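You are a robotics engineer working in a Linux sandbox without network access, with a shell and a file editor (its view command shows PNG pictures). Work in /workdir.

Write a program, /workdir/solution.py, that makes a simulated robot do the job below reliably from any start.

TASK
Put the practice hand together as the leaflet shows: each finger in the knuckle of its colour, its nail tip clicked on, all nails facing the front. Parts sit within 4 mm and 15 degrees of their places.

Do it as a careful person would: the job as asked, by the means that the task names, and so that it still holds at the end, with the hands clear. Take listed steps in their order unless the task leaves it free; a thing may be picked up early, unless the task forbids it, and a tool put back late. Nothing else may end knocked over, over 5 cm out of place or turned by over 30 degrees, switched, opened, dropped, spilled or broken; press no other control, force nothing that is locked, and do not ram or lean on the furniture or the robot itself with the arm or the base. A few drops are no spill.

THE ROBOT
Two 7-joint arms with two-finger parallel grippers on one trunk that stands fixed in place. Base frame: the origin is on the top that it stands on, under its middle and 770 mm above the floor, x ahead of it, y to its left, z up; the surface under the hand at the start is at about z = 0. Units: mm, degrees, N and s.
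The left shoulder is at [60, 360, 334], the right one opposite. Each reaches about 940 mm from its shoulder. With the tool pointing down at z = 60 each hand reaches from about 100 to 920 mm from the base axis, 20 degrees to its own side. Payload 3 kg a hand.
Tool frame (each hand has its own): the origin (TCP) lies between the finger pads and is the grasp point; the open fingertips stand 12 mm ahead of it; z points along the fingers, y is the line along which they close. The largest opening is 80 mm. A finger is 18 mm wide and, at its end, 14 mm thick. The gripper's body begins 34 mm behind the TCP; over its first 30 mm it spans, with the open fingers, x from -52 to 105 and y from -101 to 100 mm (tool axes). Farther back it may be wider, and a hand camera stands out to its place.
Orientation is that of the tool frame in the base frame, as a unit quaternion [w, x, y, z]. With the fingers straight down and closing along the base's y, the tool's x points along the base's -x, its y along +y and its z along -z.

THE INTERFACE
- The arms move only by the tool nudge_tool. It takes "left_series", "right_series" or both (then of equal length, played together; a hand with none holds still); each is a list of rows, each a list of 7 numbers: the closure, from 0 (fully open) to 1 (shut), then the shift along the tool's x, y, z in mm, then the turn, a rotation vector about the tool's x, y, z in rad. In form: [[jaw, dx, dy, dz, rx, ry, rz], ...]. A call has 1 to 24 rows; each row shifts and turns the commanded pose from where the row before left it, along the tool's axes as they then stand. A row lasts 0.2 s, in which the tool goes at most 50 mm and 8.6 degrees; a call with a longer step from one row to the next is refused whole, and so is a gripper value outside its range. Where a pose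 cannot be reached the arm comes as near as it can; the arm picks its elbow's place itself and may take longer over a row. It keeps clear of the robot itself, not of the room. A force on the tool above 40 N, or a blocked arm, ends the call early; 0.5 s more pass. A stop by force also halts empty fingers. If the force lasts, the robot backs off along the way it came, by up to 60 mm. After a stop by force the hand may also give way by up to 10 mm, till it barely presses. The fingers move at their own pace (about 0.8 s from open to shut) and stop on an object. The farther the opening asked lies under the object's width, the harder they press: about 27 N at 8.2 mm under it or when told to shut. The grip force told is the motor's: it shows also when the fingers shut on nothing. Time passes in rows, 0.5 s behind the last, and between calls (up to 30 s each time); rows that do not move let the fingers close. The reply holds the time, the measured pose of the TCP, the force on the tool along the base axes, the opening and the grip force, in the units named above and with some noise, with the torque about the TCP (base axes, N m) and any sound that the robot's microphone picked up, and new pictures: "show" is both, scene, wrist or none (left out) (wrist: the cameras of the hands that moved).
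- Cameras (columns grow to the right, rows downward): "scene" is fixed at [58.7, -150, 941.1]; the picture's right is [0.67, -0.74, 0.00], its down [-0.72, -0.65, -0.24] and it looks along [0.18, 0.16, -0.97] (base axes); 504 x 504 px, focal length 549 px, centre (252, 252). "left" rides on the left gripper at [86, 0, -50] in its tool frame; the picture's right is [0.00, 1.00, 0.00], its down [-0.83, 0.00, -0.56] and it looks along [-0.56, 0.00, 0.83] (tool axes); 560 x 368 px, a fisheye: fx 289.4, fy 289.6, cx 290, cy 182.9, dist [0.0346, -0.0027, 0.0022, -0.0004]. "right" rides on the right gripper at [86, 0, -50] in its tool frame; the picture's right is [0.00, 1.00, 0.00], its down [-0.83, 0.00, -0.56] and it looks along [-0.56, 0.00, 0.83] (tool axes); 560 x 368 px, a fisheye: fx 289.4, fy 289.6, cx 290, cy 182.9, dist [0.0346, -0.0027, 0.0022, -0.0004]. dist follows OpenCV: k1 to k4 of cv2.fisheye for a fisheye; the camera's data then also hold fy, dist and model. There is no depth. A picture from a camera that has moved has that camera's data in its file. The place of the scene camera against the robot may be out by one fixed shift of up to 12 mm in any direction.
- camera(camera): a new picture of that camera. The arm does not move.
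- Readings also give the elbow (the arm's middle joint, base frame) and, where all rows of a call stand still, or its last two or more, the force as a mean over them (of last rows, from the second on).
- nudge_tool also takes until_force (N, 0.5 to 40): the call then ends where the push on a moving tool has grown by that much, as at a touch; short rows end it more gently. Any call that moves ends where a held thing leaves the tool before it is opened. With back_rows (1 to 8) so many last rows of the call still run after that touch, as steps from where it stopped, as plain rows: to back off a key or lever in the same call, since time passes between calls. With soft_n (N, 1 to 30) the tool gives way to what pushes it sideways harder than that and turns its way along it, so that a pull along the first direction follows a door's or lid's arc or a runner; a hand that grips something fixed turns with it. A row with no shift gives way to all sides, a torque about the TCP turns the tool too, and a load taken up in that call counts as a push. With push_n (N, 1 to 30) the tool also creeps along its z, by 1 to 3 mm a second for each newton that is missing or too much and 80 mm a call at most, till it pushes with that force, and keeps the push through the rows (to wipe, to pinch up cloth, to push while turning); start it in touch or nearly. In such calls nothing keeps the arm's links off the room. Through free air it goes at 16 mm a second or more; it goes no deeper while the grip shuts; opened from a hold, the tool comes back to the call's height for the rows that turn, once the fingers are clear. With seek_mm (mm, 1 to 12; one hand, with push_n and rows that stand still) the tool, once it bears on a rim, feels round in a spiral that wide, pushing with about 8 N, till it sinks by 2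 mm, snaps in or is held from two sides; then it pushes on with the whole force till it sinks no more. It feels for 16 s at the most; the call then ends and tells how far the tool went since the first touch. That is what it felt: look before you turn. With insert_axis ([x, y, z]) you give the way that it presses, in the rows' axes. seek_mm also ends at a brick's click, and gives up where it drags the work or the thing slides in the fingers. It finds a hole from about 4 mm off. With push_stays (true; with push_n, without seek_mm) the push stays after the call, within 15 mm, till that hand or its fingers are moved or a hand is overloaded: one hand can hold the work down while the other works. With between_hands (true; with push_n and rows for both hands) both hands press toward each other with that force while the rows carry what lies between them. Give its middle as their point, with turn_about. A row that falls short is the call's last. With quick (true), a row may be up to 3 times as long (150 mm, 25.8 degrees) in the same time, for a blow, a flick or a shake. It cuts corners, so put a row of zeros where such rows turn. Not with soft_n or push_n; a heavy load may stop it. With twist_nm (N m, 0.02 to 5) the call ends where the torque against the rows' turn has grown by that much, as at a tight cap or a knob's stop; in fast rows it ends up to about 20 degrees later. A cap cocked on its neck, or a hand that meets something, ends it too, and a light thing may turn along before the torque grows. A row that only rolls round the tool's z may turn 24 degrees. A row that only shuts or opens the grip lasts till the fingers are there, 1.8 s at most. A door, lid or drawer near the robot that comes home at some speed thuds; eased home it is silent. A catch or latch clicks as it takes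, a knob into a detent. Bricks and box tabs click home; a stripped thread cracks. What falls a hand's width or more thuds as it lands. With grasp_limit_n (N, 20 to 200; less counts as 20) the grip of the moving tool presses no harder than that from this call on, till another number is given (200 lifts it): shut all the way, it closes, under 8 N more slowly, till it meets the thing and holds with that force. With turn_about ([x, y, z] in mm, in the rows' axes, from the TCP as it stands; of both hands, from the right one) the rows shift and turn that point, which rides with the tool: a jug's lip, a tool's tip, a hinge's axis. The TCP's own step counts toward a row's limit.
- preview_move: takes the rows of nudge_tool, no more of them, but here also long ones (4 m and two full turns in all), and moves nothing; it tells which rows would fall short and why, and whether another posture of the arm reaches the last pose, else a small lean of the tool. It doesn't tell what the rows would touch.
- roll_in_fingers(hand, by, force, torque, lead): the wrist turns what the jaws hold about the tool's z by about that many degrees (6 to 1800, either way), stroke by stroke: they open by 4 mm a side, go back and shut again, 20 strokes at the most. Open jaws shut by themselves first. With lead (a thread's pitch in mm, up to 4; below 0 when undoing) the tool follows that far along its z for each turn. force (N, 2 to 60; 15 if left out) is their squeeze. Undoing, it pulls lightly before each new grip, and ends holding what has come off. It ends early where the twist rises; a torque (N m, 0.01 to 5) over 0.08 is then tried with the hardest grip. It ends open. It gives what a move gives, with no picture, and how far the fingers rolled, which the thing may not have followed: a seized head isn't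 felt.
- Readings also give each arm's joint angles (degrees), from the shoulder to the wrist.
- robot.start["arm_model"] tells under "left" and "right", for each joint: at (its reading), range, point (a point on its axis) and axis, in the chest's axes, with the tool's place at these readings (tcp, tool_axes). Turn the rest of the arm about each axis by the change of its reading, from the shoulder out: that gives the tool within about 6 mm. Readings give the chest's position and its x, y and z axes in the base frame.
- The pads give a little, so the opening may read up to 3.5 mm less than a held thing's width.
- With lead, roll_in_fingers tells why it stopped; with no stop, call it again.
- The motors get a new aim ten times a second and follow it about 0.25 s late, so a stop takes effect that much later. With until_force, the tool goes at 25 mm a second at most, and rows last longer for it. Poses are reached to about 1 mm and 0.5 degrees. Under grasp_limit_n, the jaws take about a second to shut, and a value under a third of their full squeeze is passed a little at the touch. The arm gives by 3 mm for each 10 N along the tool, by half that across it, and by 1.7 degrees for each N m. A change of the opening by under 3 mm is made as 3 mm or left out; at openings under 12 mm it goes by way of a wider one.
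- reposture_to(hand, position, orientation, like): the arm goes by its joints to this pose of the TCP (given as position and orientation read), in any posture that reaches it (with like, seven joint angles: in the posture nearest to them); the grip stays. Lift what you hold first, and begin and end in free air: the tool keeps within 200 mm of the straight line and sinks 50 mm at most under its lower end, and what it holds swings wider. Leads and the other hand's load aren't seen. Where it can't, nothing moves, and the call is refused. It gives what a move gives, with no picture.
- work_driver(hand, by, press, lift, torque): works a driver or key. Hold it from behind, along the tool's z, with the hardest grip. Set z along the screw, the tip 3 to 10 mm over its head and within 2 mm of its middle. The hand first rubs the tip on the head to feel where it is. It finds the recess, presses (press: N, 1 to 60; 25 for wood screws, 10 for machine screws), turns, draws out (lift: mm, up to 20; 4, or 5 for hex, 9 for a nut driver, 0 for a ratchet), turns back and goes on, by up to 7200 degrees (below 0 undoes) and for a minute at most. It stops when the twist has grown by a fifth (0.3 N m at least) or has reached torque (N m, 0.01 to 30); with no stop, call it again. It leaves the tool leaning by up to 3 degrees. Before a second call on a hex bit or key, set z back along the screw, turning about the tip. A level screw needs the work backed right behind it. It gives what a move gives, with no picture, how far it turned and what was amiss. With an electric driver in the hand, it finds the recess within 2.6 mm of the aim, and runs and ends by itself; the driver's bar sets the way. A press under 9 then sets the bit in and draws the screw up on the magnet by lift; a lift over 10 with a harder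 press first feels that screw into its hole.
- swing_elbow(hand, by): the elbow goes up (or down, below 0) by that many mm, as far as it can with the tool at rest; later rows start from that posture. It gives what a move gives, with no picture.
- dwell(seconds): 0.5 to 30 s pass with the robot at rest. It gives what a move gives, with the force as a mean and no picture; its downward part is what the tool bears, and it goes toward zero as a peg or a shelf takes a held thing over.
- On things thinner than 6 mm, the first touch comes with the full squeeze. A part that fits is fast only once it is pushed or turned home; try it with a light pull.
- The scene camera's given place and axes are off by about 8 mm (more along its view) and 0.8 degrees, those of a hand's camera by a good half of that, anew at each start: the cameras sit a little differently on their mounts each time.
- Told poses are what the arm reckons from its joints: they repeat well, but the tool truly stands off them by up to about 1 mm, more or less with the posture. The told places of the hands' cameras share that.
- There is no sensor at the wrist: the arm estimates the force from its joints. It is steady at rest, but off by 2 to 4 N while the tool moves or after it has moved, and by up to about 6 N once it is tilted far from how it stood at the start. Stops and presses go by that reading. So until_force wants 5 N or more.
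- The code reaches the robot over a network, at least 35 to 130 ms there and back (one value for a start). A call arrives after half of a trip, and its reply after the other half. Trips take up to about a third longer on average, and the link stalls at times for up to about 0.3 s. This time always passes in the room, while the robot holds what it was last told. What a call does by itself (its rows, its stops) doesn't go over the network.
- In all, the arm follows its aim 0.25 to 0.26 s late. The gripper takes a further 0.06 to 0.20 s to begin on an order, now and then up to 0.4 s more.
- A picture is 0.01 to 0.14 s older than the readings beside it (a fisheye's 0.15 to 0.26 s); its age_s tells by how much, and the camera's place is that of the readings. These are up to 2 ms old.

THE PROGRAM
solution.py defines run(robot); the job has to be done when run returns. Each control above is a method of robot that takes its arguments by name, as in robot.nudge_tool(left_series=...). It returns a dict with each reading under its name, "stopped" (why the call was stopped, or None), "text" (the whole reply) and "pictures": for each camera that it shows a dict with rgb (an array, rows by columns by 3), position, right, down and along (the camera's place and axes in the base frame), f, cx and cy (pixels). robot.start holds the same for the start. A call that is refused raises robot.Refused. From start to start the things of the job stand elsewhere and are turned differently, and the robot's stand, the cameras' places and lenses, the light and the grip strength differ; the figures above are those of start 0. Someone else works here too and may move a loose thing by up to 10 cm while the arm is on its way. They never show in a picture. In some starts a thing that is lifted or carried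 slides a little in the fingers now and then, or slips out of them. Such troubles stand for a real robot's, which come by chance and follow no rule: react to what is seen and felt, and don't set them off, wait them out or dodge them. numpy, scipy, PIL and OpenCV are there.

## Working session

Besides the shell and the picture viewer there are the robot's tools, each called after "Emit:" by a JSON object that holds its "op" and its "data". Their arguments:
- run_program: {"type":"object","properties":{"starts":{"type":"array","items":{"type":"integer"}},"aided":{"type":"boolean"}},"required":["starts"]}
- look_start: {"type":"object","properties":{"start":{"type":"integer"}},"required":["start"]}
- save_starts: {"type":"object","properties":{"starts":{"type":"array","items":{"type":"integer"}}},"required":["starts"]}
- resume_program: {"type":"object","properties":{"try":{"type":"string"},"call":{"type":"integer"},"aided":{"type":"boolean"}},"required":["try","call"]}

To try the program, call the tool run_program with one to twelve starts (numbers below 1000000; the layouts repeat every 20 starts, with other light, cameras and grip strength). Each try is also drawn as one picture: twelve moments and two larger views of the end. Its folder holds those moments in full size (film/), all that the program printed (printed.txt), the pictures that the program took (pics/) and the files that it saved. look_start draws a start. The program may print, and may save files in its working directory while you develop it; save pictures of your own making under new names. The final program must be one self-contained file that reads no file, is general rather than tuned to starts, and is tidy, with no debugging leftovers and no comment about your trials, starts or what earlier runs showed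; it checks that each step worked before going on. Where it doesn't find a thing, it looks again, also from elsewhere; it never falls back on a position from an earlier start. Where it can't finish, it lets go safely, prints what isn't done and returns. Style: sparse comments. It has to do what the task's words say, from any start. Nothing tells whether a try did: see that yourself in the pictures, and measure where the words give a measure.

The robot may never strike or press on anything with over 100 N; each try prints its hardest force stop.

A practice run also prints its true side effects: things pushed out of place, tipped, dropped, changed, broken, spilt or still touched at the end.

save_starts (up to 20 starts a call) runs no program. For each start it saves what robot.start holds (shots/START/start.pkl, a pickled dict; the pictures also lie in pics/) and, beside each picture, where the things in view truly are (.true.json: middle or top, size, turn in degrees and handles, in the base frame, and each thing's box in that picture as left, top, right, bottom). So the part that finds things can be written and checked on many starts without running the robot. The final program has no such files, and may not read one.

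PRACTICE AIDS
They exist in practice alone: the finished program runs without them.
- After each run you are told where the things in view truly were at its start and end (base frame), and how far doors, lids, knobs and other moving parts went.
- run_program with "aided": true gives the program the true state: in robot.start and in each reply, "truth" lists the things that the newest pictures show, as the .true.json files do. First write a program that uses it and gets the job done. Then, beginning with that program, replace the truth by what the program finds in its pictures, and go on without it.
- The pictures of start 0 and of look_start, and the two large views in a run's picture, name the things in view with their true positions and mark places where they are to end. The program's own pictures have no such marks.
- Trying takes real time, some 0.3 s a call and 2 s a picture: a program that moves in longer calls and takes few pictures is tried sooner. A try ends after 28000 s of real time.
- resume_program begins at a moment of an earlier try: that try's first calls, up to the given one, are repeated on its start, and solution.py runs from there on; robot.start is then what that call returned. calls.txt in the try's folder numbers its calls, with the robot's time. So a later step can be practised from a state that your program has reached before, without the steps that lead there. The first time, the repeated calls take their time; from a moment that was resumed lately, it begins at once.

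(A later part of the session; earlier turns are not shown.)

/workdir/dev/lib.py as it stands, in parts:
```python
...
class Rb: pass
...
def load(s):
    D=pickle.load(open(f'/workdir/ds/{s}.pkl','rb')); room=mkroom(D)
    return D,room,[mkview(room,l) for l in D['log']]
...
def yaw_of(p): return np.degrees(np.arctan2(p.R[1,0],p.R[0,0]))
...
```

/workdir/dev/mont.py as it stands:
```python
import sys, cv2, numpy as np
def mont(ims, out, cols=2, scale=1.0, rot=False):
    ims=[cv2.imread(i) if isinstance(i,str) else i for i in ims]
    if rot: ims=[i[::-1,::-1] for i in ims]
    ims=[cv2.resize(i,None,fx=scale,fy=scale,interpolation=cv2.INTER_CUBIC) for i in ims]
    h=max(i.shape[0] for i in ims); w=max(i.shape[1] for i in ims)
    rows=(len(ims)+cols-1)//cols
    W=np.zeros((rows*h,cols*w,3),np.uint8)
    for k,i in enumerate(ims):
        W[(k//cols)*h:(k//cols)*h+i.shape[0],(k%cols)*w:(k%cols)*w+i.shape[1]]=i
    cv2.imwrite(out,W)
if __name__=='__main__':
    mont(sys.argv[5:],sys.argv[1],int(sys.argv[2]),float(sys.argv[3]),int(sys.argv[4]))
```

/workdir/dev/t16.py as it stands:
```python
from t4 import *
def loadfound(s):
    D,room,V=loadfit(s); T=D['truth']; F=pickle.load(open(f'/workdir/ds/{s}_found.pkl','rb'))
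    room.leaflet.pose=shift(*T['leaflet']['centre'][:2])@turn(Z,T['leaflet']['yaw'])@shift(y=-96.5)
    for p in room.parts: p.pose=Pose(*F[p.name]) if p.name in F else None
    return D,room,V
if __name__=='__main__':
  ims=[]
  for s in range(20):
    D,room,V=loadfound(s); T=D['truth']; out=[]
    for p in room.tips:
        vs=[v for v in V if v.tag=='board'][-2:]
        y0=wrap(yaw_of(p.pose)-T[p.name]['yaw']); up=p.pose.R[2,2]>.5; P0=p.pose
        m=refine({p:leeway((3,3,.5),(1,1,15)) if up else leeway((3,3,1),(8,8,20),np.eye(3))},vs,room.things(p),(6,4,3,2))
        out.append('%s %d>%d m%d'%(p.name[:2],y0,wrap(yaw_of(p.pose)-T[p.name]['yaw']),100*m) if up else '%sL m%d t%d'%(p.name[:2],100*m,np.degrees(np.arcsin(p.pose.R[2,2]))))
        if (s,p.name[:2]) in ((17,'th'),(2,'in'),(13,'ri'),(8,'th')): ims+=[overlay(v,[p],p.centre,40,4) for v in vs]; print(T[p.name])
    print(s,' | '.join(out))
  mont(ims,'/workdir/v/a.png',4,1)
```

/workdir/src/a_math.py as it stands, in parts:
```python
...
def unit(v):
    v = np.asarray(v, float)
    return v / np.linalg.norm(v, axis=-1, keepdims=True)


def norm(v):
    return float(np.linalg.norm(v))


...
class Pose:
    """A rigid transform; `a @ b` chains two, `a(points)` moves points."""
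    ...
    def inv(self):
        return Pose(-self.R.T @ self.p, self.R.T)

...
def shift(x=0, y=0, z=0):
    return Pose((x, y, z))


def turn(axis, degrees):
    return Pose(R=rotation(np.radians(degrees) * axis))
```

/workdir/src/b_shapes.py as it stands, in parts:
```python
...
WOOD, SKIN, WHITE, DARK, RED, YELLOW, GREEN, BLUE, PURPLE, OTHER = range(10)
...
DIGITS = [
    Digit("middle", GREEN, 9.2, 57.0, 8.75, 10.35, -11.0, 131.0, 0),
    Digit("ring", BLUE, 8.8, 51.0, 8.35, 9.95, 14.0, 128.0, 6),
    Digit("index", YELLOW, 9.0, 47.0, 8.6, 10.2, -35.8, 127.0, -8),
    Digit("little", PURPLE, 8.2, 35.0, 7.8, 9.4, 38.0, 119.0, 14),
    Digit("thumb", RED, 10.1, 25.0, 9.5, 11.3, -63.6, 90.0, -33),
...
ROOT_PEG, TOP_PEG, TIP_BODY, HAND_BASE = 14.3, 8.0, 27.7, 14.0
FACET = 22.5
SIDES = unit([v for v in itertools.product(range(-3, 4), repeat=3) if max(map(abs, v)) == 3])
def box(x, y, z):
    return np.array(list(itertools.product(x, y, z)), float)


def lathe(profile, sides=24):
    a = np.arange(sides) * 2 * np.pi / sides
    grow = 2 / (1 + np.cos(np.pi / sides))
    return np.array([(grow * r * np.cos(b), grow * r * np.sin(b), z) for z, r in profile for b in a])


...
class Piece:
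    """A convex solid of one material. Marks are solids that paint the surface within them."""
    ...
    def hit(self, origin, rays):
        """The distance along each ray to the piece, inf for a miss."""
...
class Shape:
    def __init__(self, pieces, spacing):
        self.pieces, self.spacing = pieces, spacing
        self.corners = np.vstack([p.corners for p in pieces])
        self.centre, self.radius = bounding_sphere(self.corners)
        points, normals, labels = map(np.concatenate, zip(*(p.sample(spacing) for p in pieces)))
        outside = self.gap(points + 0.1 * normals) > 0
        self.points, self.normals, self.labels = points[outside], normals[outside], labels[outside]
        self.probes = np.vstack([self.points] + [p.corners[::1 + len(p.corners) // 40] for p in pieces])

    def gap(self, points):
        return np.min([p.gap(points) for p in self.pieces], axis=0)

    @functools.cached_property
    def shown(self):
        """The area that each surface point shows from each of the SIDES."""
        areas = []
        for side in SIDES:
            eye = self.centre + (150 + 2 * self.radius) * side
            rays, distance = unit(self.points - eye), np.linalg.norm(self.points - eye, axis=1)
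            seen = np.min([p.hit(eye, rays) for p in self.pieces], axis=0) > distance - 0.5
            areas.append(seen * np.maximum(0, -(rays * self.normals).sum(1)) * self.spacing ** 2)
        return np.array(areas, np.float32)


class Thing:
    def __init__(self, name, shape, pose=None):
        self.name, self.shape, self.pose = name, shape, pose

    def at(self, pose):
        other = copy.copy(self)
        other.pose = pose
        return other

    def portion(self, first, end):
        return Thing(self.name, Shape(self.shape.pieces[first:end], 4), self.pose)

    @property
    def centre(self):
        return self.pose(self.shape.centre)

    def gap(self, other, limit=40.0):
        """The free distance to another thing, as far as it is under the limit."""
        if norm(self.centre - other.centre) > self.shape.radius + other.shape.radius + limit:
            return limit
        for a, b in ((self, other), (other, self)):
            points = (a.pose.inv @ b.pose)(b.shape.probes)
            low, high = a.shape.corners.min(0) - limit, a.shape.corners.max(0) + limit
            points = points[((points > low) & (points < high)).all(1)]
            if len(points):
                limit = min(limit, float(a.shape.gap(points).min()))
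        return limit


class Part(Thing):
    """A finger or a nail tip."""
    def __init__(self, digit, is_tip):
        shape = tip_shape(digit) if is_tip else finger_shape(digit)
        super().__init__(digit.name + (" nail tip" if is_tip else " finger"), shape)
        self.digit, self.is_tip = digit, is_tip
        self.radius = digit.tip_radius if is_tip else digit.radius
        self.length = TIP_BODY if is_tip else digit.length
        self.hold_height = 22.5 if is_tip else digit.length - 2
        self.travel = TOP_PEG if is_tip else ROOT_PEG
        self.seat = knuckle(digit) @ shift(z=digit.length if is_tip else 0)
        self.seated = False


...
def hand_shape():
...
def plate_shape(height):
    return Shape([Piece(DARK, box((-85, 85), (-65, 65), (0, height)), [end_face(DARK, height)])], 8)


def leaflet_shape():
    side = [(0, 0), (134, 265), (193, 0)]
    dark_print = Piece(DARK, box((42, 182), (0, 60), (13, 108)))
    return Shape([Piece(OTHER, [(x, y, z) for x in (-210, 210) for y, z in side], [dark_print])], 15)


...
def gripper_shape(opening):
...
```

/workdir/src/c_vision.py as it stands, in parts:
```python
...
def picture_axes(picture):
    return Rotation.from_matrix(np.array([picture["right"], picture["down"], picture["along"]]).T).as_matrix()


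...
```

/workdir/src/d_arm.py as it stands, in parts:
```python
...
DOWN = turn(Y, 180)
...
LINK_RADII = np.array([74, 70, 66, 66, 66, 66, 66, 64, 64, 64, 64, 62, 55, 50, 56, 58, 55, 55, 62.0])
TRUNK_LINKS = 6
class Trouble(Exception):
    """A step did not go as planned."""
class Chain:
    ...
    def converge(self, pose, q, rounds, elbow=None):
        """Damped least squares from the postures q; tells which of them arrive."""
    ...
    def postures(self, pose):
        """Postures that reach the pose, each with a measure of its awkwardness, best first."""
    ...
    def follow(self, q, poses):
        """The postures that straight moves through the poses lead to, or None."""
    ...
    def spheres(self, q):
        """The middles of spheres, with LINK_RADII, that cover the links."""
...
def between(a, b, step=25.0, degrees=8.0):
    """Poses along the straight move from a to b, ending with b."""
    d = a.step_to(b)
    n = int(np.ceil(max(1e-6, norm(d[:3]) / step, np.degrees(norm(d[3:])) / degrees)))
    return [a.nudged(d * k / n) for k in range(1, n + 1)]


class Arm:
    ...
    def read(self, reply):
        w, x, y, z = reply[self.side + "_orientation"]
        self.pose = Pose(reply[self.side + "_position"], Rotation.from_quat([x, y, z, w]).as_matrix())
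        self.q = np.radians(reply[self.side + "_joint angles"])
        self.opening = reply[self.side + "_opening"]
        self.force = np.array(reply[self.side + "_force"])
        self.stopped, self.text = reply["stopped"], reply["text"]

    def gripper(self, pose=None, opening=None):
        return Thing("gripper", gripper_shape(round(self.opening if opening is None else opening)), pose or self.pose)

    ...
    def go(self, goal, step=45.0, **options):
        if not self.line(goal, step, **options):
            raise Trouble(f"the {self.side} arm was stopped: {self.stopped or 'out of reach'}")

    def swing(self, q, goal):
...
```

View /workdir/v/a.png

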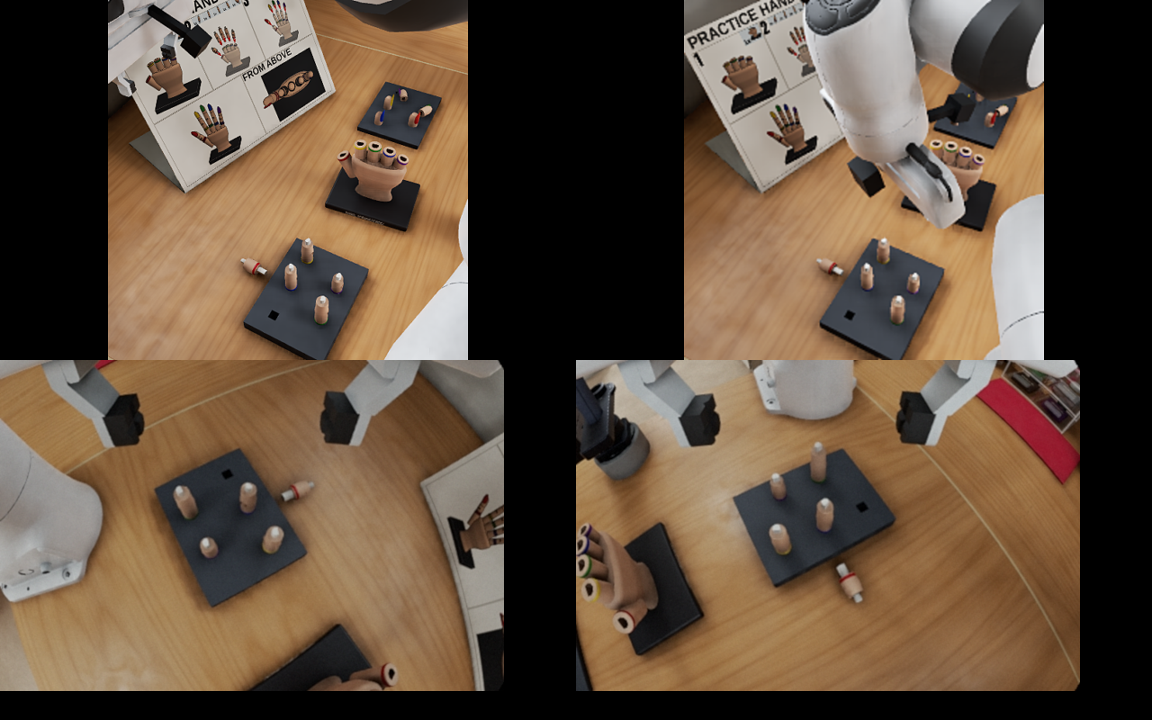

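```bash
cd /workdir
cat > src/e_room.py <<'EOF'


# The room: what stands where, and safe ways through it.

Route = namedtuple("Route", "cost arm q poses last_q")
REST = np.radians([30, -28, -50, 106, 0, 85, -30])
LINK_ROOM, TOOL_ROOM = 25, 10


def backed(pose, distance):
    return pose @ shift(z=-distance)


class Room:
    def __init__(self, robot):
        self.arms = [Arm(robot, "left"), Arm(robot, "right")]
        self.hand = Thing("practice hand", hand_shape())
        self.block = Thing("finger block", plate_shape(20))
        self.board = Thing("nail tip board", plate_shape(12))
        self.leaflet = Thing("leaflet", leaflet_shape())
        self.bases = [self.hand, self.block, self.board]
        self.fingers = [Part(digit, False) for digit in DIGITS]
        self.tips = [Part(digit, True) for digit in DIGITS]
        self.parts = self.fingers + self.tips
        self.unseen = Thing("unseen", Shape([Piece(OTHER, box((190, 800), (-170, 170), (0, 265))),
                                             Piece(OTHER, box((420, 800), (-420, 420), (0, 265)))], 40), Pose())
        self.posts = np.array([(25, 0, 40, 85)] + [(5, 0, z, 45) for z in range(130, 1000, 60)], float)

    def other(self, arm):
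        return self.arms[arm is self.arms[0]]

    def things(self, *but):
        """All that is known to stand in the room."""
        but += tuple(arm.load for arm in self.arms)
        return [t for t in (*self.bases, self.leaflet, *self.parts) if t.pose is not None and t not in but]

    def obstacles(self, *but):
        return self.things(*but) + [self.unseen] * (self.hand.pose is None or self.leaflet.pose is None)

    def tools(self, arm, pose):
        """The gripper and its load, at a pose."""
        return [arm.gripper(pose)] + ([arm.load.at(pose @ arm.hold)] if arm.load else [])

    def room_gap(self, tools, things, limit=40.0):
        """The free distance from grippers and parts to the table and the things."""
        for tool in tools:
            limit = min(limit, tool.pose(tool.shape.corners)[:, 2].min())
            for thing in things:
                limit = thing.gap(tool, limit) if limit > 0 else limit
        return limit

    def arm_gap(self, arm, q, other_q):
        """How much more room than it needs an arm in a posture has to the robot itself and the large things."""
        other = self.other(arm)
        mine, theirs = arm.chain.spheres(q), other.chain.spheres(other_q)
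        moving, radii = mine[TRUNK_LINKS:], LINK_RADII[TRUNK_LINKS:]
        balls = np.vstack([np.c_[theirs, LINK_RADII], self.posts])
        gaps = [(np.linalg.norm(moving[:, None] - balls[:, :3], axis=2) - radii[:, None] - balls[:, 3]).min()
                - LINK_ROOM + TOOL_ROOM, (moving[:, 2] - radii).min()]
        balls = np.vstack([balls, np.c_[mine, LINK_RADII][:TRUNK_LINKS + 2]])
        gripper = arm.gripper(arm.chain.pose(q), 40)
        local = gripper.pose.inv(balls[:, :3])
        gaps.append((gripper.shape.tree.query(local)[0] - balls[:, 3]).min())
        for thing in [other.gripper(other.chain.pose(other_q), 40)] + self.obstacles(self.block, self.board, *self.parts):
            gaps.append((thing.shape.gap(thing.pose.inv(moving)) - radii).min())
        return min(gaps) - TOOL_ROOM

    def route(self, arm, poses, other_q=REST):
        """The best posture from which the arm can pass through the poses, given the other arm's posture."""
        way = [p for a, b in zip(poses[::-1], poses[-2::-1]) for p in between(a, b, 50, 15)]
        best = None
        for cost, q in arm.chain.postures(poses[-1])[:8]:
            if best and best.cost < cost:
                break
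            gap = self.arm_gap(arm, q, other_q)
            path = arm.chain.follow(q, way) if gap > 0 else None
            if path is not None:
                gap = min([gap] + [self.arm_gap(arm, step, other_q) for step in path[::-2]])
                cost += max(0, 1 - gap / 25)
                if gap > 0 and (not best or cost < best.cost):
                    best = Route(cost, arm, ([q] + path)[-1], poses, q)
        return best

    def raised(self, pose, below=0.0):
        """The pose backed off till the gripper, and what hangs below it, clear all that stands on the table."""
        tops = [t.pose(t.shape.corners)[:, 2].max() for t in self.obstacles(self.leaflet)]
        lowest = min(pose(gripper_shape(40).corners)[:, 2].min(), pose((0, 0, below))[2])
        way = -pose.R[:, 2] if pose.R[2, 2] < -0.75 else Z
        return Pose(pose.p + way / way[2] * max(0, max(tops) + 30 - lowest), pose.R)

    def is_clear(self, arm, postures, margin):
        """Tells whether a way has the margin, or at least what its ends have."""
        def gaps(q):
            tools = self.tools(arm, arm.chain.pose(q))
            return np.array([self.arm_gap(arm, q, other.q), self.room_gap(tools, things, margin) - margin])

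        other = self.other(arm)
        things = self.obstacles() + self.tools(other, other.pose)
        least = np.minimum(0, np.minimum(gaps(arm.q), gaps(postures[-1]))) - 1
        return all((gaps(q) >= least).all() for q in postures)

    def travel(self, route):
        """Brings the arm to the first pose of a route, in the route's posture."""
        arm, goal = route.arm, route.poses[0]
        path = arm.chain.follow(arm.q, between(arm.aim, goal, 20, 5))
        if path and np.abs(path[-1] - route.q).max() < 0.15 and self.is_clear(arm, path, 20):
            return arm.go(goal)
        self.rise(arm)
        for q in self.joint_path(arm, route.q):
            arm.swing(q, goal if q is route.q else arm.chain.pose(q))

    def rise(self, arm):
        """Lifts the tool over all that stands on the table, as far as the arm has room."""
        goal = self.raised(arm.aim, arm.overhang)
        q, last = arm.q, None
        least = min(0, self.arm_gap(arm, q, self.other(arm).q)) - 3
        for pose in between(arm.aim, goal):
            q = (arm.chain.follow(q, [pose]) or [None])[0]
            if q is None or self.arm_gap(arm, q, self.other(arm).q) < least:
                break
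            last = pose
        if last and norm(last.p - arm.aim.p) > 2:
            arm.go(last, settle=0)

    def joint_path(self, arm, goal):
        def steps(a, b, size):
            return np.linspace(a, b, 2 + int(np.abs((b - a) * (1, 1, 1, 1, 0.6, 0.6, 0.4)).max() / size))[1:]

        def higher(q, height):
            pose = arm.chain.pose(q)
            return arm.chain.converge(Pose(pose.p + height * Z, pose.R), q[None], 12)[0][0]

        middle = (arm.q + goal) / 2
        detours = ([], [higher(middle, 70)], [higher(arm.q, 70), higher(goal, 70)],
                   [higher(arm.q, 150), higher(middle, 200), higher(goal, 150)], [higher(arm.q, 100), REST],
                   [higher(arm.q, 100), REST, higher(goal, 150)])
        for detour in detours:
            legs = list(zip([arm.q] + detour, detour + [goal]))
            if self.is_clear(arm, [q for a, b in legs for q in steps(a, b, 0.05)], 20):
                return [q for a, b in legs for q in steps(a, b, 0.7)][:-1] + [goal]
        raise Trouble(f"the {arm.side} arm finds no clear way")

    def park(self, arm):
        if np.abs(arm.q - REST).max() > 0.2:
            self.travel(Route(0, arm, REST, [arm.chain.pose(REST)], REST))

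    def take_over(self, route):
        """Parks the other arm and travels."""
        self.park(self.other(route.arm))
        self.travel(route)
EOF
cat > src/f_plan.py <<'EOF'


# Planning: where to look from, how to take hold and where to hand over.

Grasp = namedtuple("Grasp", "cost pose")
Handover = namedtuple("Handover", "cost giver taker grasp")
HOVER, JAW_ROOM, STAGGER = 36.0, 12.0, 22.0


def axial_grasps(part, height):
    """Tool poses on a part that take it from the top, flat on two facets, closing about front to back."""
    outer = 0 if part.digit.x < 0 else 180
    return sorted((Grasp(0.6 * (abs(facets) > 1) + 0.04 * abs(part.digit.fan) * (side != outer),
                         shift(z=height) @ turn(Z, side + facets * FACET) @ DOWN)
                   for side in (0, 180) for facets in (0.5, -0.5, 1.5, -1.5)), key=lambda grasp: grasp.cost)


def cross_grasps(part):
    """Tool poses on a lying part that take it from above, and leave its top free for the other gripper."""
    down = unit(-part.pose.R[2] * (1, 1, 0))
    level = Pose(R=np.c_[-Z, np.cross(down, -Z), down])
    grasps = []
    for flip, lean, roll in itertools.product((0, 180), (0, 12, -12, 24, -24), (0, FACET, -FACET)):
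        pose = turn(Z, roll) @ level @ turn(Y, lean) @ turn(Z, flip)
        pads = pose(box((-9, 9), np.array([-1, 1]) * (part.radius + JAW_ROOM / 2 + 10), (12,)))
        lift = max(0, (pads @ down).max() - part.radius + 1.5) / (pose.R[:, 2] @ down)
        pose = shift(z=part.top_hold - STAGGER - 0.2 * abs(lean)) @ backed(pose, lift)
        if lift < 9:
            grasps.append(Grasp(0.3 * (flip > 0) + abs(lean) / 30 + abs(roll) / 25, pose))
    return sorted(grasps, key=lambda grasp: grasp.cost)


def cheapest(options):
    return min(filter(None, options), key=lambda option: option[0], default=None)


class Planner(Room):
    def __init__(self, robot):
        super().__init__(robot)
        self.random = np.random.default_rng(0)
        self.daring = 0.0

    def whim(self):
        """A random cost, so that a plan that failed is not chosen again and again."""
        return self.daring * self.random.random()

    def hidden(self, eye, points, things):
        """The share of the points that things hide from an eye."""
        rays, distance = unit(points - eye), np.linalg.norm(points - eye, axis=1)
        hits = [piece.hit(t.pose.inv(eye), rays @ t.pose.R) for t in things for piece in t.shape.pieces]
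        return np.mean(np.min(hits + [distance], axis=0) < distance - 2)

    def viewpoints(self, arms, target, distance, count):
        """Routes to look at a target from up to so many different sides."""
        options = []
        for arm, yaw in itertools.product(arms, range(0, 360, 30)):
            for pitch in (15, 0):
                axes = turn(Z, yaw) @ DOWN @ turn(Y, pitch)
                pose = Pose(target - axes(arm.camera.pose((0, 0, distance))), axes.R)
                if self.room_gap(self.tools(arm, pose), self.obstacles(), 25) >= 25:
                    route = self.route(arm, [pose])
                    if route:
                        hidden = self.hidden(pose(arm.camera.pose.p), target + SIDES[::9] * 8, self.things(*self.parts))
                        options.append((route.cost + 2 * hidden + self.whim(), yaw, route))
                        break
        chosen = []
        for _, yaw, route in sorted(options, key=lambda option: option[0]):
            if len(chosen) < count and all(abs((yaw - other + 180) % 360 - 180) > 80 for other, _ in chosen):
                chosen.append((yaw, route))
        return sorted((route for _, route in chosen), key=lambda route: (route.arm.side, route.q[6]))

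    def approach(self, arm, part, tool, hover, below, but):
        """A route down to a tool pose at a part, with the jaws opened round it."""
        opening = 2 * part.radius + JAW_ROOM
        tools = [arm.gripper(backed(tool, d), opening) for d in (0, hover / 2, hover)]
        gap = self.room_gap(tools, self.obstacles(part, *but), 8)
        if gap < 0.5:
            return None
        high = self.raised(backed(tool, hover), below)
        if self.room_gap([arm.gripper(p, opening) for p in between(tools[-1].pose, high)], self.obstacles(part), 8) < 8:
            return None
        route = self.route(arm, [high, backed(tool, hover), tool])
        return route and route._replace(cost=route.cost + (8 - gap) / 8 + self.whim())

    def pick_route(self, arm, part, grasp):
        return self.approach(arm, part, part.pose @ grasp, HOVER, grasp.p[2] + part.travel, [])

    def place_route(self, arm, part, grasp):
        seat = self.hand.pose @ part.seat
        route = self.approach(arm, part, seat @ grasp, part.travel + 20, grasp.p[2] + part.travel, [])
        if route:
            mouth = seat(lathe([(1 + TOP_PEG * part.is_tip, 6)], 8))
            eye = (seat @ shift(z=part.travel + 5) @ grasp)(arm.camera.pose.p)
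            return route._replace(cost=route.cost + 3 * self.hidden(eye, mouth, self.things(part)))

    def plan_standing(self, part):
        """The cheapest grasp with which one arm takes a standing part and puts it in: cost, route and grasp."""
        best = None
        for grasp, arm in itertools.product(axial_grasps(part, part.deep_hold), self.arms):
            if best and best[0] < grasp.cost:
                break
            pick = self.pick_route(arm, part, grasp.pose)
            place = pick and self.place_route(arm, part, grasp.pose)
            if place:
                best = cheapest([best, (grasp.cost + pick.cost + place.cost, pick, grasp.pose)])
        return best

    def cross_picks(self, part):
        """All ways to pick up a lying part, cheapest first: cost, route and grasp."""
        routes = [(grasp, self.pick_route(arm, part, grasp.pose)) for grasp in cross_grasps(part) for arm in self.arms]
        return sorted(((grasp.cost + route.cost, route, grasp.pose) for grasp, route in routes if route),
                      key=lambda option: option[0])

    def plan_handover(self, giver, part, hold):
        """Where the other arm takes a part from its top, out of the giver's grasp."""
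        taker, opening = self.other(giver), 2 * part.radius + JAW_ROOM
        grasps = []
        for grasp in axial_grasps(part, part.top_hold):
            holding = giver.gripper(hold.inv, 2 * part.radius)
            gap = min(holding.gap(taker.gripper(backed(grasp.pose, d), opening), 4) for d in (0, 20))
            place = gap > 0.5 and self.place_route(taker, part, grasp.pose)
            if place:
                grasps.append(Grasp(grasp.cost + place.cost + (4 - gap) / 4, grasp.pose))
        grasps = sorted(grasps, key=lambda grasp: grasp.cost)[:4]
        side = np.sign(giver.chain.shoulder[1])
        back = -hold.inv.R[:, 2]
        upright = turn(Z, -90 - np.degrees(np.arctan2(back[1], back[0])))
        meetings = sorted(((abs(tilt - 45) / 40 + abs(heading) / 50 + abs(spin) / 50 + abs(x - 400) / 200 + z / 300,
                            shift(x, 0, z) @ turn(Z, 90 * (1 + side) + heading) @ turn(X, -tilt) @ turn(Z, spin) @ upright)
                           for tilt in (45, 25, 65) for heading in (0, 35, -35) for spin in (0, 35, -35)
                           for x in (330, 400, 470) for z in (270, 330)), key=lambda meeting: meeting[0])
        best = None
        for cost, place in meetings:
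            if not grasps or best and best.cost < cost + grasps[0].cost + 1:
                break
            tool = place @ hold.inv
            if self.room_gap([giver.gripper(tool, opening), part.at(place)], self.obstacles(part), 25) < 25:
                continue
            giving = self.route(giver, [backed(tool, 50), tool])
            for grasp in grasps if giving else []:
                tool = place @ grasp.pose
                if self.room_gap([taker.gripper(tool, opening)], self.obstacles(part), 25) >= 25:
                    taking = self.route(taker, [backed(tool, 90), backed(tool, HOVER), tool], giving.last_q)
                    if taking and self.arm_gap(giver, giving.q, taking.last_q) > 0:
                        total = cost + grasp.cost + giving.cost + taking.cost + self.whim()
                        best = cheapest([best, Handover(total, giving, taking, grasp.pose)])
        return best
EOF
python - <<'EOF'
s=open('/workdir/src/b_shapes.py').read()
s=s.replace("""        self.hold_height = 22.5 if is_tip else digit.length - 2
""","""        self.deep_hold, self.top_hold = (17, 23) if is_tip else (digit.length - 6, digit.length - 2)
""")
s=s.replace('''    @functools.cached_property
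    def shown''','''    @functools.cached_property
    def tree(self):
        return cKDTree(self.probes)

    @functools.cached_property
    def shown''')
open('/workdir/src/b_shapes.py','w').write(s)
s=open('/workdir/src/d_arm.py').read()
s=s.replace('''    def gripper(self, pose''','''    @property
    def overhang(self):
        return self.hold(self.load.shape.corners)[:, 2].max() if self.load else 0

    def gripper(self, pose''')
open('/workdir/src/d_arm.py','w').write(s)
EOF
cd dev; cat > t20.py <<'EOF'
from t16 import *
import lib
lib.mkroom=None
def mk(s):
    D,room,V=loadfound(s); r=Rb(); r.start=D['start']; P=Planner(r); T=D['truth']
    for a,b in zip([*room.bases,room.leaflet,*room.parts],[*P.bases,P.leaflet,*P.parts]):
        b.pose=a.pose
        if b.pose is None and b.name in T and b in P.parts: b.pose=shift(*T[b.name]['centre'][:2],14.3)
        if b in P.parts and b.pose.R[2,2]>.5: b.pose=Pose(b.pose.p,turn(Z,T[b.name]['yaw']).R)
    if P.block.pose is None: P.block.pose=shift(278,236)@turn(Z,-97)
    for a in P.arms: a.q=REST; a.pose=a.aim=a.chain.pose(REST)
    return D,P
def phi(g): return round(np.degrees(np.arctan2(-g.R[1,0],-g.R[0,0])))
if __name__=='__main__':
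  for s in map(int,sys.argv[1:]):
    D,P=mk(s); out=[]; t0=time.time()
    for p in P.fingers+sorted(P.tips,key=lambda t:t.pose.R[2,2]<.5):
        if p.pose.R[2,2]>.5:
            pl=P.plan_standing(p); out.append(p.name[:2]+(':%s%d/%.1f'%(pl[1].arm.side[0],phi(pl[2]),pl[0]) if pl else ':NONE'))
        else:
            picks=P.cross_picks(p); h=None
            for c,r,g in picks[:4]:
                h=P.plan_handover(r.arm,p,g.inv)
                if h: break
            out.append(p.name[:2]+':L%d '%len(picks)+('%s%.1f>%d/%.1f'%(r.arm.side[0],c,phi(h.grasp),h.cost) if h else 'NONE'))
        p.pose=P.hand.pose@p.seat
    print(s,'%.0fs'%(time.time()-t0),' '.join(out),flush=True)
EOF
sed -i 's/^lib.mkroom=None$//' t20.py
(python t20.py $(seq 0 9) > /tmp/a.txt 2>&1 &  python t20.py $(seq 10 19) > /tmp/b.txt 2>&1; wait); cat /tmp/a.txt /tmp/b.txt | cut -c1-220
```

```text
0 8s mi:r169/1.0 ri:r-169/0.2 in:r-11/1.0 li:r169/1.4 th:r-34/1.9 ri:l11/1.1 li:l-169/2.4 th:NONE mi:L8 l1.6>-169/2.6 in:L7 l1.8>-11/3.2
1 9s mi:r-11/1.0 ri:r169/0.9 in:r-11/0.5 li:r169/2.7 th:L10 NONE mi:l11/1.6 ri:l-169/2.0 in:l-11/1.5 li:l169/2.9 th:l-11/4.5
2 9s mi:r-169/0.7 ri:r169/0.4 in:r-11/1.5 li:r169/1.1 th:L6 NONE mi:l-11/1.0 ri:l-146/1.2 in:l-11/1.9 li:l-169/1.3 th:L7 NONE
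3 7s mi:r-11/1.1 ri:r169/1.0 in:r11/0.0 li:r169/1.5 th:r-34/1.1 mi:l11/1.7 in:l-11/1.5 li:NONE th:l-11/2.1 ri:L11 l1.3>-169/3.0
4 8s mi:r-11/0.6 ri:r-169/0.6 in:r-11/0.0 li:r-169/0.8 th:L14 r0.9>-34/4.6 ri:l11/1.4 in:l-11/1.1 li:l-34/2.3 th:l-11/1.7 mi:L8 l1.5>-11/2.2
5 8s mi:r-11/0.6 ri:r-169/0.3 in:r-11/0.5 li:r169/0.6 th:L4 NONE ri:l-169/1.0 in:l-11/2.0 th:NONE mi:L8 l1.5>-169/2.2 li:L6 l1.6>-169/2.2
6 12s mi:r-11/0.6 ri:r-169/1.5 in:r-11/0.1 li:NONE th:L15 r0.6>34/4.7 ri:l11/1.6 in:l-11/1.1 th:l-11/1.3 mi:L8 l1.2>-11/2.5 li:L6 NONE
7 8s mi:r-11/1.3 ri:r-169/1.4 in:r-11/0.8 li:NONE th:r169/3.5 ri:l-169/2.2 li:l169/3.0 th:NONE mi:L6 l1.3>11/3.3 in:L9 l1.4>11/3.5
8 7s mi:r-169/0.6 ri:r-169/0.6 in:r-11/0.4 li:r169/2.2 th:L0 NONE mi:l11/1.3 in:l-11/1.2 ri:L8 NONE li:L6 l1.6>169/3.8 th:L4 l1.4>11/3.5
9 7s mi:r-169/0.6 ri:r-169/0.2 in:l-11/0.6 li:r169/1.2 th:r-11/2.9 mi:l11/1.2 ri:l-169/1.2 in:l-11/1.3 li:l-169/1.2 th:L4 l1.5>11/4.1
10 7s mi:r-169/0.9 ri:r169/0.7 in:r11/0.6 li:r169/1.1 th:NONE mi:l169/1.0 in:l-11/1.3 li:l-169/1.1 th:NONE ri:L9 r1.9>34/3.1
11 7s mi:r-169/0.6 ri:r-169/0.7 in:r-11/0.2 li:r169/1.5 th:l-11/1.2 mi:l169/1.1 ri:r-169/1.1 in:l-11/0.9 li:NONE th:L5 NONE
12 9s mi:r-11/0.9 ri:r-169/1.2 in:r-11/0.1 li:NONE th:L10 r1.4>-34/4.2 ri:l11/1.6 in:l-11/1.1 li:NONE th:l-11/1.3 mi:L6 NONE
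13 8s mi:r11/0.9 ri:r-169/0.8 in:r11/0.3 li:r169/2.3 th:r-34/0.7 mi:l-11/1.1 ri:l-34/2.0 in:l-11/1.2 li:l-169/3.2 th:l-11/1.5
14 8s mi:r169/0.6 ri:r-169/0.1 in:l11/1.5 li:r169/0.8 th:NONE mi:l-11/1.0 ri:l-146/1.1 in:l-11/2.1 li:L6 l1.4>-169/3.0 th:L6 NONE
15 6s mi:r-169/0.6 ri:r169/1.0 in:r-11/0.0 li:r169/2.7 th:r-34/1.3 mi:l-11/1.1 in:l-11/1.1 ri:L0 NONE li:L7 l1.2>169/5.0 th:L8 l1.3>11/3.3
16 8s mi:r-169/0.6 ri:r-169/0.4 in:l11/0.8 li:r169/1.3 th:r-34/2.1 ri:l-146/1.9 li:l-169/1.3 th:NONE mi:L8 l1.6>-169/2.2 in:L11 NONE
17 8s mi:r169/0.6 ri:r169/0.3 in:l-11/1.3 li:r169/1.2 th:L2 NONE mi:l11/1.3 ri:l-169/1.2 li:l-169/1.3 in:L10 NONE th:L3 NONE
18 9s mi:r169/0.6 ri:r-169/0.2 in:l-11/0.9 li:r169/1.1 th:r-34/1.8 ri:l11/0.9 in:l-11/1.7 li:l-169/1.4 th:NONE mi:L9 l1.3>-169/2.9
19 7s mi:r-11/0.6 ri:r169/0.5 in:r-11/0.0 li:r169/2.1 th:L7 r1.8>-11/3.1 mi:l-11/1.0 in:l-11/1.0 th:l-11/1.9 ri:L2 NONE li:L9 l1.3>-169/3.7
```

```bash
cd /workdir/dev; cat > t21.py <<'EOF'
from t20 import *
def why(P,arm,part,tool,hover,below):
    opening = 2 * part.radius + JAW_ROOM
    tools = [arm.gripper(backed(tool, d), opening) for d in (0, hover / 2, hover)]
    if P.room_gap(tools, P.obstacles(part), 8)<.5: return 'T'
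    high = P.raised(backed(tool, hover), below)
    if P.room_gap([arm.gripper(p, opening) for p in between(tools[-1].pose, high)], P.obstacles(part), 8) < 8: return 't'
    ps_=arm.chain.postures(tool)
    if not ps_: return 'K'
    if max(P.arm_gap(arm,q,REST) for c,q in ps_)<0: return 'G'
    if not P.route(arm,[backed(tool,hover),tool]): return 'h'
    r=P.route(arm,[high,backed(tool,hover),tool])
    return '+' if r else 'H'
if __name__=='__main__':
  for s in map(int,sys.argv[1:]):
    D,P=mk(s); out=[]
    for p in P.fingers+P.tips:
        if p.name[:2] in('li','th'):
            out.append(p.name[:2]+' '+'|'.join(''.join(why(P,a,p,P.hand.pose@p.seat@g.pose,p.travel+20,g.pose.p[2]+p.travel) for g in axial_grasps(p,p.deep_hold)) for a in P.arms))
        p.pose=P.hand.pose@p.seat
    print('%2d'%s,P.hand.pose.p[:2].round(),'%4d'%yaw_of(P.hand.pose),'  '.join(out),flush=True)
EOF
(python t21.py $(seq 0 9) > /tmp/a.txt 2>&1 &  python t21.py $(seq 10 19) > /tmp/b.txt 2>&1; wait); cat /tmp/a.txt /tmp/b.txt | cut -c1-220
```

```text
 0 [256.  20.]  -91 li +++++G++|++++++++  th HHHHHHHH|++H+++++  li +++++G++|++++++++  th HHHHHHHH|+HH+++++
 1 [245.  -8.] -105 li G+GHHGGH|++++++++  th HHHHHHHH|++++++++  li G+G+GGG+|++++++++  th ++++++++|++++++++
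 2 [274.  33.]  -81 li +++++G++|++++++++  th HHHHHHHH|++G+++++  li +++++G++|++++++++  th HHHHHHHH|++G+++++
 3 [243.  23.] -125 li HGGGGGGG|++++++++  th ++++++++|++++++++  li HGhhhGhh|++++++++  th ++++++++|++++++++
 4 [335.  30.] -117 li +G++++++|++++++++  th ++++++++|++++++++  li +G++++++|++++++++  th ++++++++|++HH++HH
 5 [315. -30.]   22 li ++++++++|++++++++  th GGGGhhGh|hHHHHHHH  li ++++++++|++++++++  th GGGGGGGG|GGhHHHHH
 6 [260.  -4.] -175 li GHHHHHHH|HhHHHGHH  th ++++++++|++++++++  li GHHHHHHH|HhHHHGHH  th ++++++++|++++++++
 7 [230. -21.] -105 li G+GHGGGH|HHHHHHHH  th HHHHHHHH|++++++++  li G+GHGGGH|KKKKKKKK  th HHHHHHHH|++++++++
 8 [272. -33.]  -92 li +++++G++|++++++++  th HHHHHHHH|++G+++++  li +++++G++|++++++++  th HHHHHHHH|++G+++++
 9 [298. -32.]  -77 li +K++++++|++++++++  th +++H++++|++G+++++  li +K++++++|++++++++  th HHHHHHHH|++G+++++
10 [321.   0.]  -36 li ++++++++|++++++++  th hHhHHHHH|GhGHHhHh  li ++++++++|++++++++  th HHHHHHHH|GGGhhGhG
11 [282.   3.] -134 li +GGHGGG+|++++++++  th ++++++++|++++++++  li GGGGGGGH|++++++++  th ++++++++|++++++++
12 [244.  13.] -161 li GGHHHHHH|HhHHHGHH  th ++++++++|++++++++  li GGHHHHHH|HHHHHHHH  th ++++++++|++++++++
13 [286.  -7.] -131 li +G++GGG+|++++++++  th ++++++++|++++++++  li +GG+GGG+|++++++++  th ++++++++|++++++++
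14 [270.  -6.]  -36 li ++++++++|++++++++  th HhHHHHHH|GGGGGGGG  li ++++++++|++++++++  th HhHhHHHH|GGGGGGGG
15 [266. -23.] -101 li H+++HGH+|++++++++  th ++++++++|++++++++  li H+H+HGH+|++++++++  th ++++++++|++++++++
16 [300. -34.]  -78 li +K++++++|++++++++  th HHHHHHHH|++G+++++  li +K++++++|++++++++  th HHHHHHHH|++G+++++
17 [276.  12.]  -76 li +K+++H++|++++++++  th HHHHHHHH|++G+++++  li +K+++H++|++++++++  th HHHHHHHH|++G+++++
18 [264.  -2.]  -79 li +K++++++|++++++++  th HHHHHHHH|++G+++++  li +K++++++|++++++++  th HHHHHHHH|++G+++++
19 [307. -30.] -108 li +H+++G++|++++++++  th ++++++++|++++++++  li KG+++G++|++++++++  th ++++++++|++++++++
```

```bash
cd /workdir/dev; cat > t22.py <<'EOF'
from lib import *
ims=[]
for s in (2,12,17,10):
    pic=pickle.load(open(f'/workdir/ds/{s}.pkl','rb'))['start']['pictures']['scene']
    E=Pose(pic['position'],picture_axes(pic)); im=cv2.resize(pic['rgb'][...,::-1],None,fx=1.5,fy=1.5,interpolation=cv2.INTER_CUBIC)
    for z,r,c in [(0,50,(0,255,0))]+[(z,20,(0,255,255)) for z in (100,200,300,400,500,600,700)]:
        p=E.inv(lathe([(z,r)],16)); u=(p[:,:2]/p[:,2:]*pic['f']+[pic['cx'],pic['cy']])*1.5
        for x,y in u.astype(int): cv2.circle(im,(x,y),1,c,-1)
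    ims.append(im[380:])
mont(ims,'/workdir/v/a.png',2,1)
EOF
python t22.py
```

```text
(no output)
```

View /workdir/v/a.png

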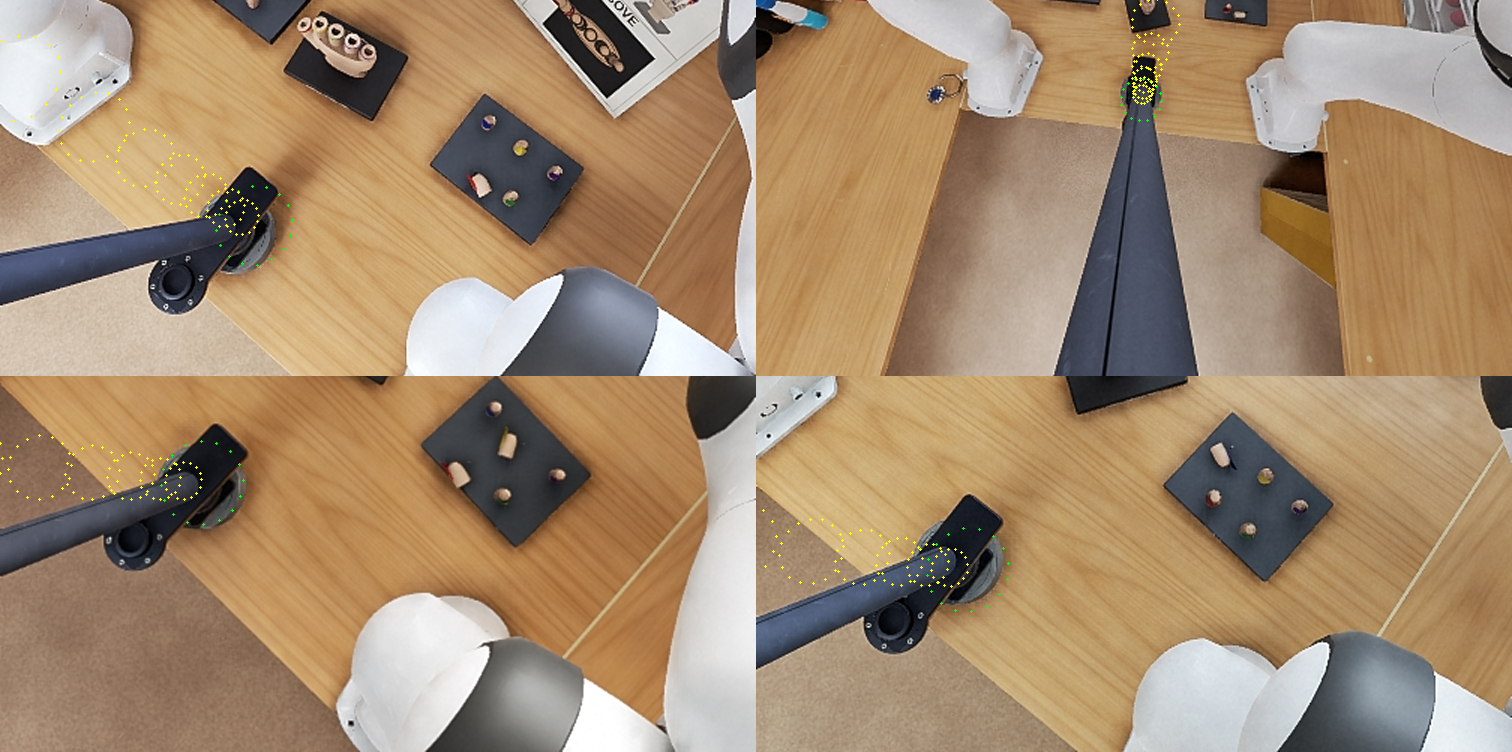

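```bash
cd /workdir/dev; python - <<'EOF'
from lib import *
for s,pts in ((2,[(0,275),(120,252),(220,228),(275,185),(245,170)]),(17,[(0,545-376),(100,512-376),(185,487-376),(245,452-376),(215,425-376)]),(10,[(0,635-376),(100,595-376),(185,562-376)])):
    pic=pickle.load(open(f'/workdir/ds/{s}.pkl','rb'))['start']['pictures']['scene']
    E=Pose(pic['position'],picture_axes(pic))
    for x,y in pts[:3]:
        r=E.R@np.r_[(np.array([x,y+380])/1.5-[pic['cx'],pic['cy']])/pic['f'],1]
        t=-E.p[1]/r[1]; print(s,(E.p+t*r).round(),'mm/px',round(t/pic['f']/1.5,2))
EOF
```

```text
2 [-100.    0.  554.] mm/px 0.6
2 [-72.   0. 395.] mm/px 0.81
2 [-22.   0. 158.] mm/px 1.13
17 [-68.   0. 447.] mm/px 0.69
17 [-41.   0. 294.] mm/px 0.87
17 [-8.  0. 69.] mm/px 1.14
10 [-65.  -0. 479.] mm/px 0.65
10 [-35.   0. 345.] mm/px 0.81
10 [  5.   0. 158.] mm/px 1.05
```

```bash
cd /workdir && python - <<'EOF'
s=open('/workdir/src/e_room.py').read()
s=s.replace("""        self.posts = np.array([(25, 0, 40, 85)] + [(5, 0, z, 45) for z in range(130, 1000, 60)], float)""",
"""        self.posts = np.array([(5, 0, 50, 70), (40, 0, 120, 35)] + [(12 - 0.18 * z, 0, z, 25) for z in range(130, 900, 30)])""")
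s=s.replace('''    def raised(self, pose, below=0.0):
        """The pose backed off till the gripper, and what hangs below it, clear all that stands on the table."""''','''    def raised(self, pose, below, way=Z):
        """The pose moved one way till the gripper, and what hangs below it, clear all that stands on the table."""''')
s=s.replace("""        way = -pose.R[:, 2] if pose.R[2, 2] < -0.75 else Z
""","")
s=s.replace("""        goal = self.raised(arm.aim, arm.overhang)
        q, last = arm.q, None
        least = min(0, self.arm_gap(arm, q, self.other(arm).q)) - 3
        for pose in between(arm.aim, goal):
            q = (arm.chain.follow(q, [pose]) or [None])[0]
            if q is None or self.arm_gap(arm, q, self.other(arm).q) < least:
                break
            last = pose
        if last and norm(last.p - arm.aim.p) > 2:
            arm.go(last, settle=0)
""","""        for pose in between(arm.aim, self.raised(arm.aim, arm.overhang), 30)[::-1]:
            path = arm.chain.follow(arm.q, between(arm.aim, pose))
            if norm(pose.p - arm.aim.p) > 5 and path and self.is_clear(arm, path, 10, goal_checked=False):
                return arm.go(pose, settle=0)
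""")
s=s.replace('''    def is_clear(self, arm, postures, margin):
        """Tells whether a way has the margin, or at least what its ends have."""''','''    def is_clear(self, arm, postures, margin, goal_checked=True):
        """Tells whether a way has the margin, or at least what its start and a checked goal have."""''')
s=s.replace("""np.minimum(gaps(arm.q), gaps(postures[-1]))) - 1""","""np.minimum(gaps(arm.q), gaps(postures[-1]) if goal_checked else 0)) - 1""")
open('/workdir/src/e_room.py','w').write(s)
s=open('/workdir/src/f_plan.py').read()
a=s.index("        high = self.raised(backed(tool, hover), below)"); b=s.index("    def pick_route")
s=s[:a]+'''        low = tools[-1].pose
        entries = [self.raised(low, below), self.raised(low, below, -tool.R[:, 2]), Pose(low.p + 50 * Z, low.R),
                   backed(low, 40)]
        for cost, high in zip((0, 0, 0.6, 1), entries):
            if self.room_gap([arm.gripper(p, opening) for p in between(low, high)], self.obstacles(part), 8) >= 8:
                route = self.route(arm, [high, low, tool])
                if route:
                    return route._replace(cost=route.cost + cost + (8 - gap) / 8 + self.whim())
                if not cost and not self.route(arm, [low, tool]):
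                    return None

'''+s[b:]
s=s.replace("def approach(self, arm, part, tool, hover, below, but):","def approach(self, arm, part, tool, hover, below):").replace("self.obstacles(part, *but), 8)","self.obstacles(part), 8)").replace("part.travel, [])","part.travel)")
open('/workdir/src/f_plan.py','w').write(s)
EOF
cd dev; (python t20.py $(seq 0 9) > /tmp/a.txt 2>&1 &  python t20.py $(seq 10 19) > /tmp/b.txt 2>&1; wait); cat /tmp/a.txt /tmp/b.txt | cut -c1-220
```

```text
0 12s mi:r169/0.0 ri:r-169/0.0 in:r-11/0.1 li:r169/0.7 th:r-34/0.8 ri:l11/0.7 li:l-169/0.9 th:l11/3.3 mi:L13 l1.1>-169/2.2 in:L15 l1.6>-11/2.3
1 10s mi:r169/0.0 ri:r-169/0.4 in:r-11/0.0 li:r169/1.7 th:L15 r1.2>-11/4.3 mi:l-11/0.8 ri:l-146/1.1 in:l-11/0.9 li:l-169/1.4 th:l-11/2.1
2 11s mi:r169/0.0 ri:r-169/0.1 in:r-11/0.7 li:r169/0.4 th:L8 r1.4>11/4.7 mi:l-11/0.4 ri:l-146/1.2 in:l-11/1.3 li:l-169/0.7 th:L9 l2.1>-11/2.4
3 8s mi:r-169/0.0 ri:r169/0.1 in:r11/0.0 li:r169/0.8 th:r-34/0.7 mi:l-11/1.5 in:l-11/0.9 li:l-11/1.2 th:l-11/1.5 ri:L17 l1.3>169/2.3
4 10s mi:r169/0.3 ri:r-169/0.0 in:r-11/0.0 li:r-169/0.2 th:L20 r0.7>-34/4.6 ri:l11/0.8 in:l-11/0.5 li:l-34/1.7 th:l-11/1.2 mi:L10 l1.1>-11/2.2
5 9s mi:r169/0.0 ri:r-169/0.0 in:r-11/0.5 li:r169/0.1 th:L4 r2.7>-34/3.6 ri:l-169/0.4 in:l-11/0.4 th:l-169/2.5 mi:L13 l1.0>-169/2.2 li:L8 l1.1>-169/2.2
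6 13s mi:r169/0.5 ri:r-169/0.1 in:r-11/0.1 li:r169/0.5 th:L20 r0.6>34/4.7 ri:l11/0.7 in:l-11/0.5 th:l-11/0.7 mi:L9 l0.6>-11/2.5 li:L6 l1.1>-169/2.7
7 11s mi:r-11/0.5 ri:r169/0.6 in:r-11/0.0 li:r169/2.7 th:r-34/0.7 ri:l11/0.5 li:l-169/1.6 th:l-11/2.1 mi:L6 l1.2>-169/2.9 in:L15 l0.7>11/3.5
8 9s mi:r-169/0.0 ri:r-169/0.5 in:r-11/0.3 li:r169/1.6 th:L0 NONE mi:l-11/0.9 in:l-11/0.6 ri:L10 NONE li:L9 l1.2>169/3.8 th:L10 l0.7>11/3.5
9 9s mi:r-169/0.0 ri:r-169/0.2 in:l-11/0.6 li:r169/0.7 th:r-34/1.6 mi:l-11/1.1 ri:l-146/1.2 in:l-11/0.7 li:l-169/0.6 th:L10 l0.5>11/4.0
10 11s mi:r-169/0.9 ri:r169/0.1 in:r11/0.1 li:r169/0.2 th:r-34/1.0 mi:l-11/0.7 in:l-11/0.7 li:l-169/0.5 th:l-11/3.8 ri:L14 r1.9>34/3.1
11 8s mi:r-169/0.6 ri:r-169/0.1 in:r-11/0.0 li:r169/0.8 th:l-11/1.2 mi:l-11/0.5 ri:r-169/1.1 in:l-11/0.5 li:l-34/1.7 th:L10 NONE
12 11s mi:r-169/0.0 ri:r169/0.1 in:r-11/0.1 li:r169/0.6 th:L10 r1.0>-34/4.2 ri:l11/0.7 in:l-11/0.5 li:l169/1.6 th:l-11/0.7 mi:L14 l1.2>-11/2.2
13 10s mi:r11/0.9 ri:r-169/0.2 in:r11/0.0 li:r169/1.5 th:r-34/0.7 mi:l-11/0.7 ri:l-34/1.2 in:l-11/0.6 li:l34/1.7 th:l-11/0.9
14 13s mi:r-169/0.0 ri:r169/0.1 in:l-11/0.9 li:r169/0.3 th:r-34/2.6 mi:l-11/0.3 ri:l-146/1.1 in:l-11/1.0 li:L9 l0.8>-169/3.0 th:L14 l1.4>-34/4.7
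15 8s mi:r169/0.4 ri:r-169/0.5 in:r-11/0.0 li:r169/1.7 th:r-34/0.7 mi:l-11/1.0 in:l-11/0.4 ri:L0 NONE li:L12 l0.6>169/5.0 th:L8 l0.7>11/3.3
16 9s mi:r-169/0.0 ri:r-169/0.2 in:l11/0.8 li:r169/0.7 th:r-34/0.8 ri:l-146/1.9 li:l-169/0.7 th:l-11/1.9 mi:L10 l1.2>-169/2.2 in:L13 l1.6>-34/2.9
17 9s mi:r169/0.0 ri:r169/0.1 in:r-34/1.1 li:r169/0.5 th:L2 r2.0>-11/5.0 mi:l-11/1.2 ri:l-146/1.2 li:l-169/0.7 in:L11 NONE th:L10 NONE
18 11s mi:r169/0.0 ri:r-169/0.2 in:l-11/0.9 li:r169/0.7 th:r-34/0.8 ri:l11/0.6 in:l-11/1.0 li:l-169/0.8 th:l-11/2.4 mi:L10 l0.7>-169/2.9
19 17s mi:r-169/0.0 ri:r169/0.2 in:r-11/0.0 li:r169/1.5 th:L10 r1.3>-11/3.1 mi:l-11/0.5 in:l-11/0.5 th:l-11/1.3 ri:L7 NONE li:L10 l1.3>-169/3.7
```

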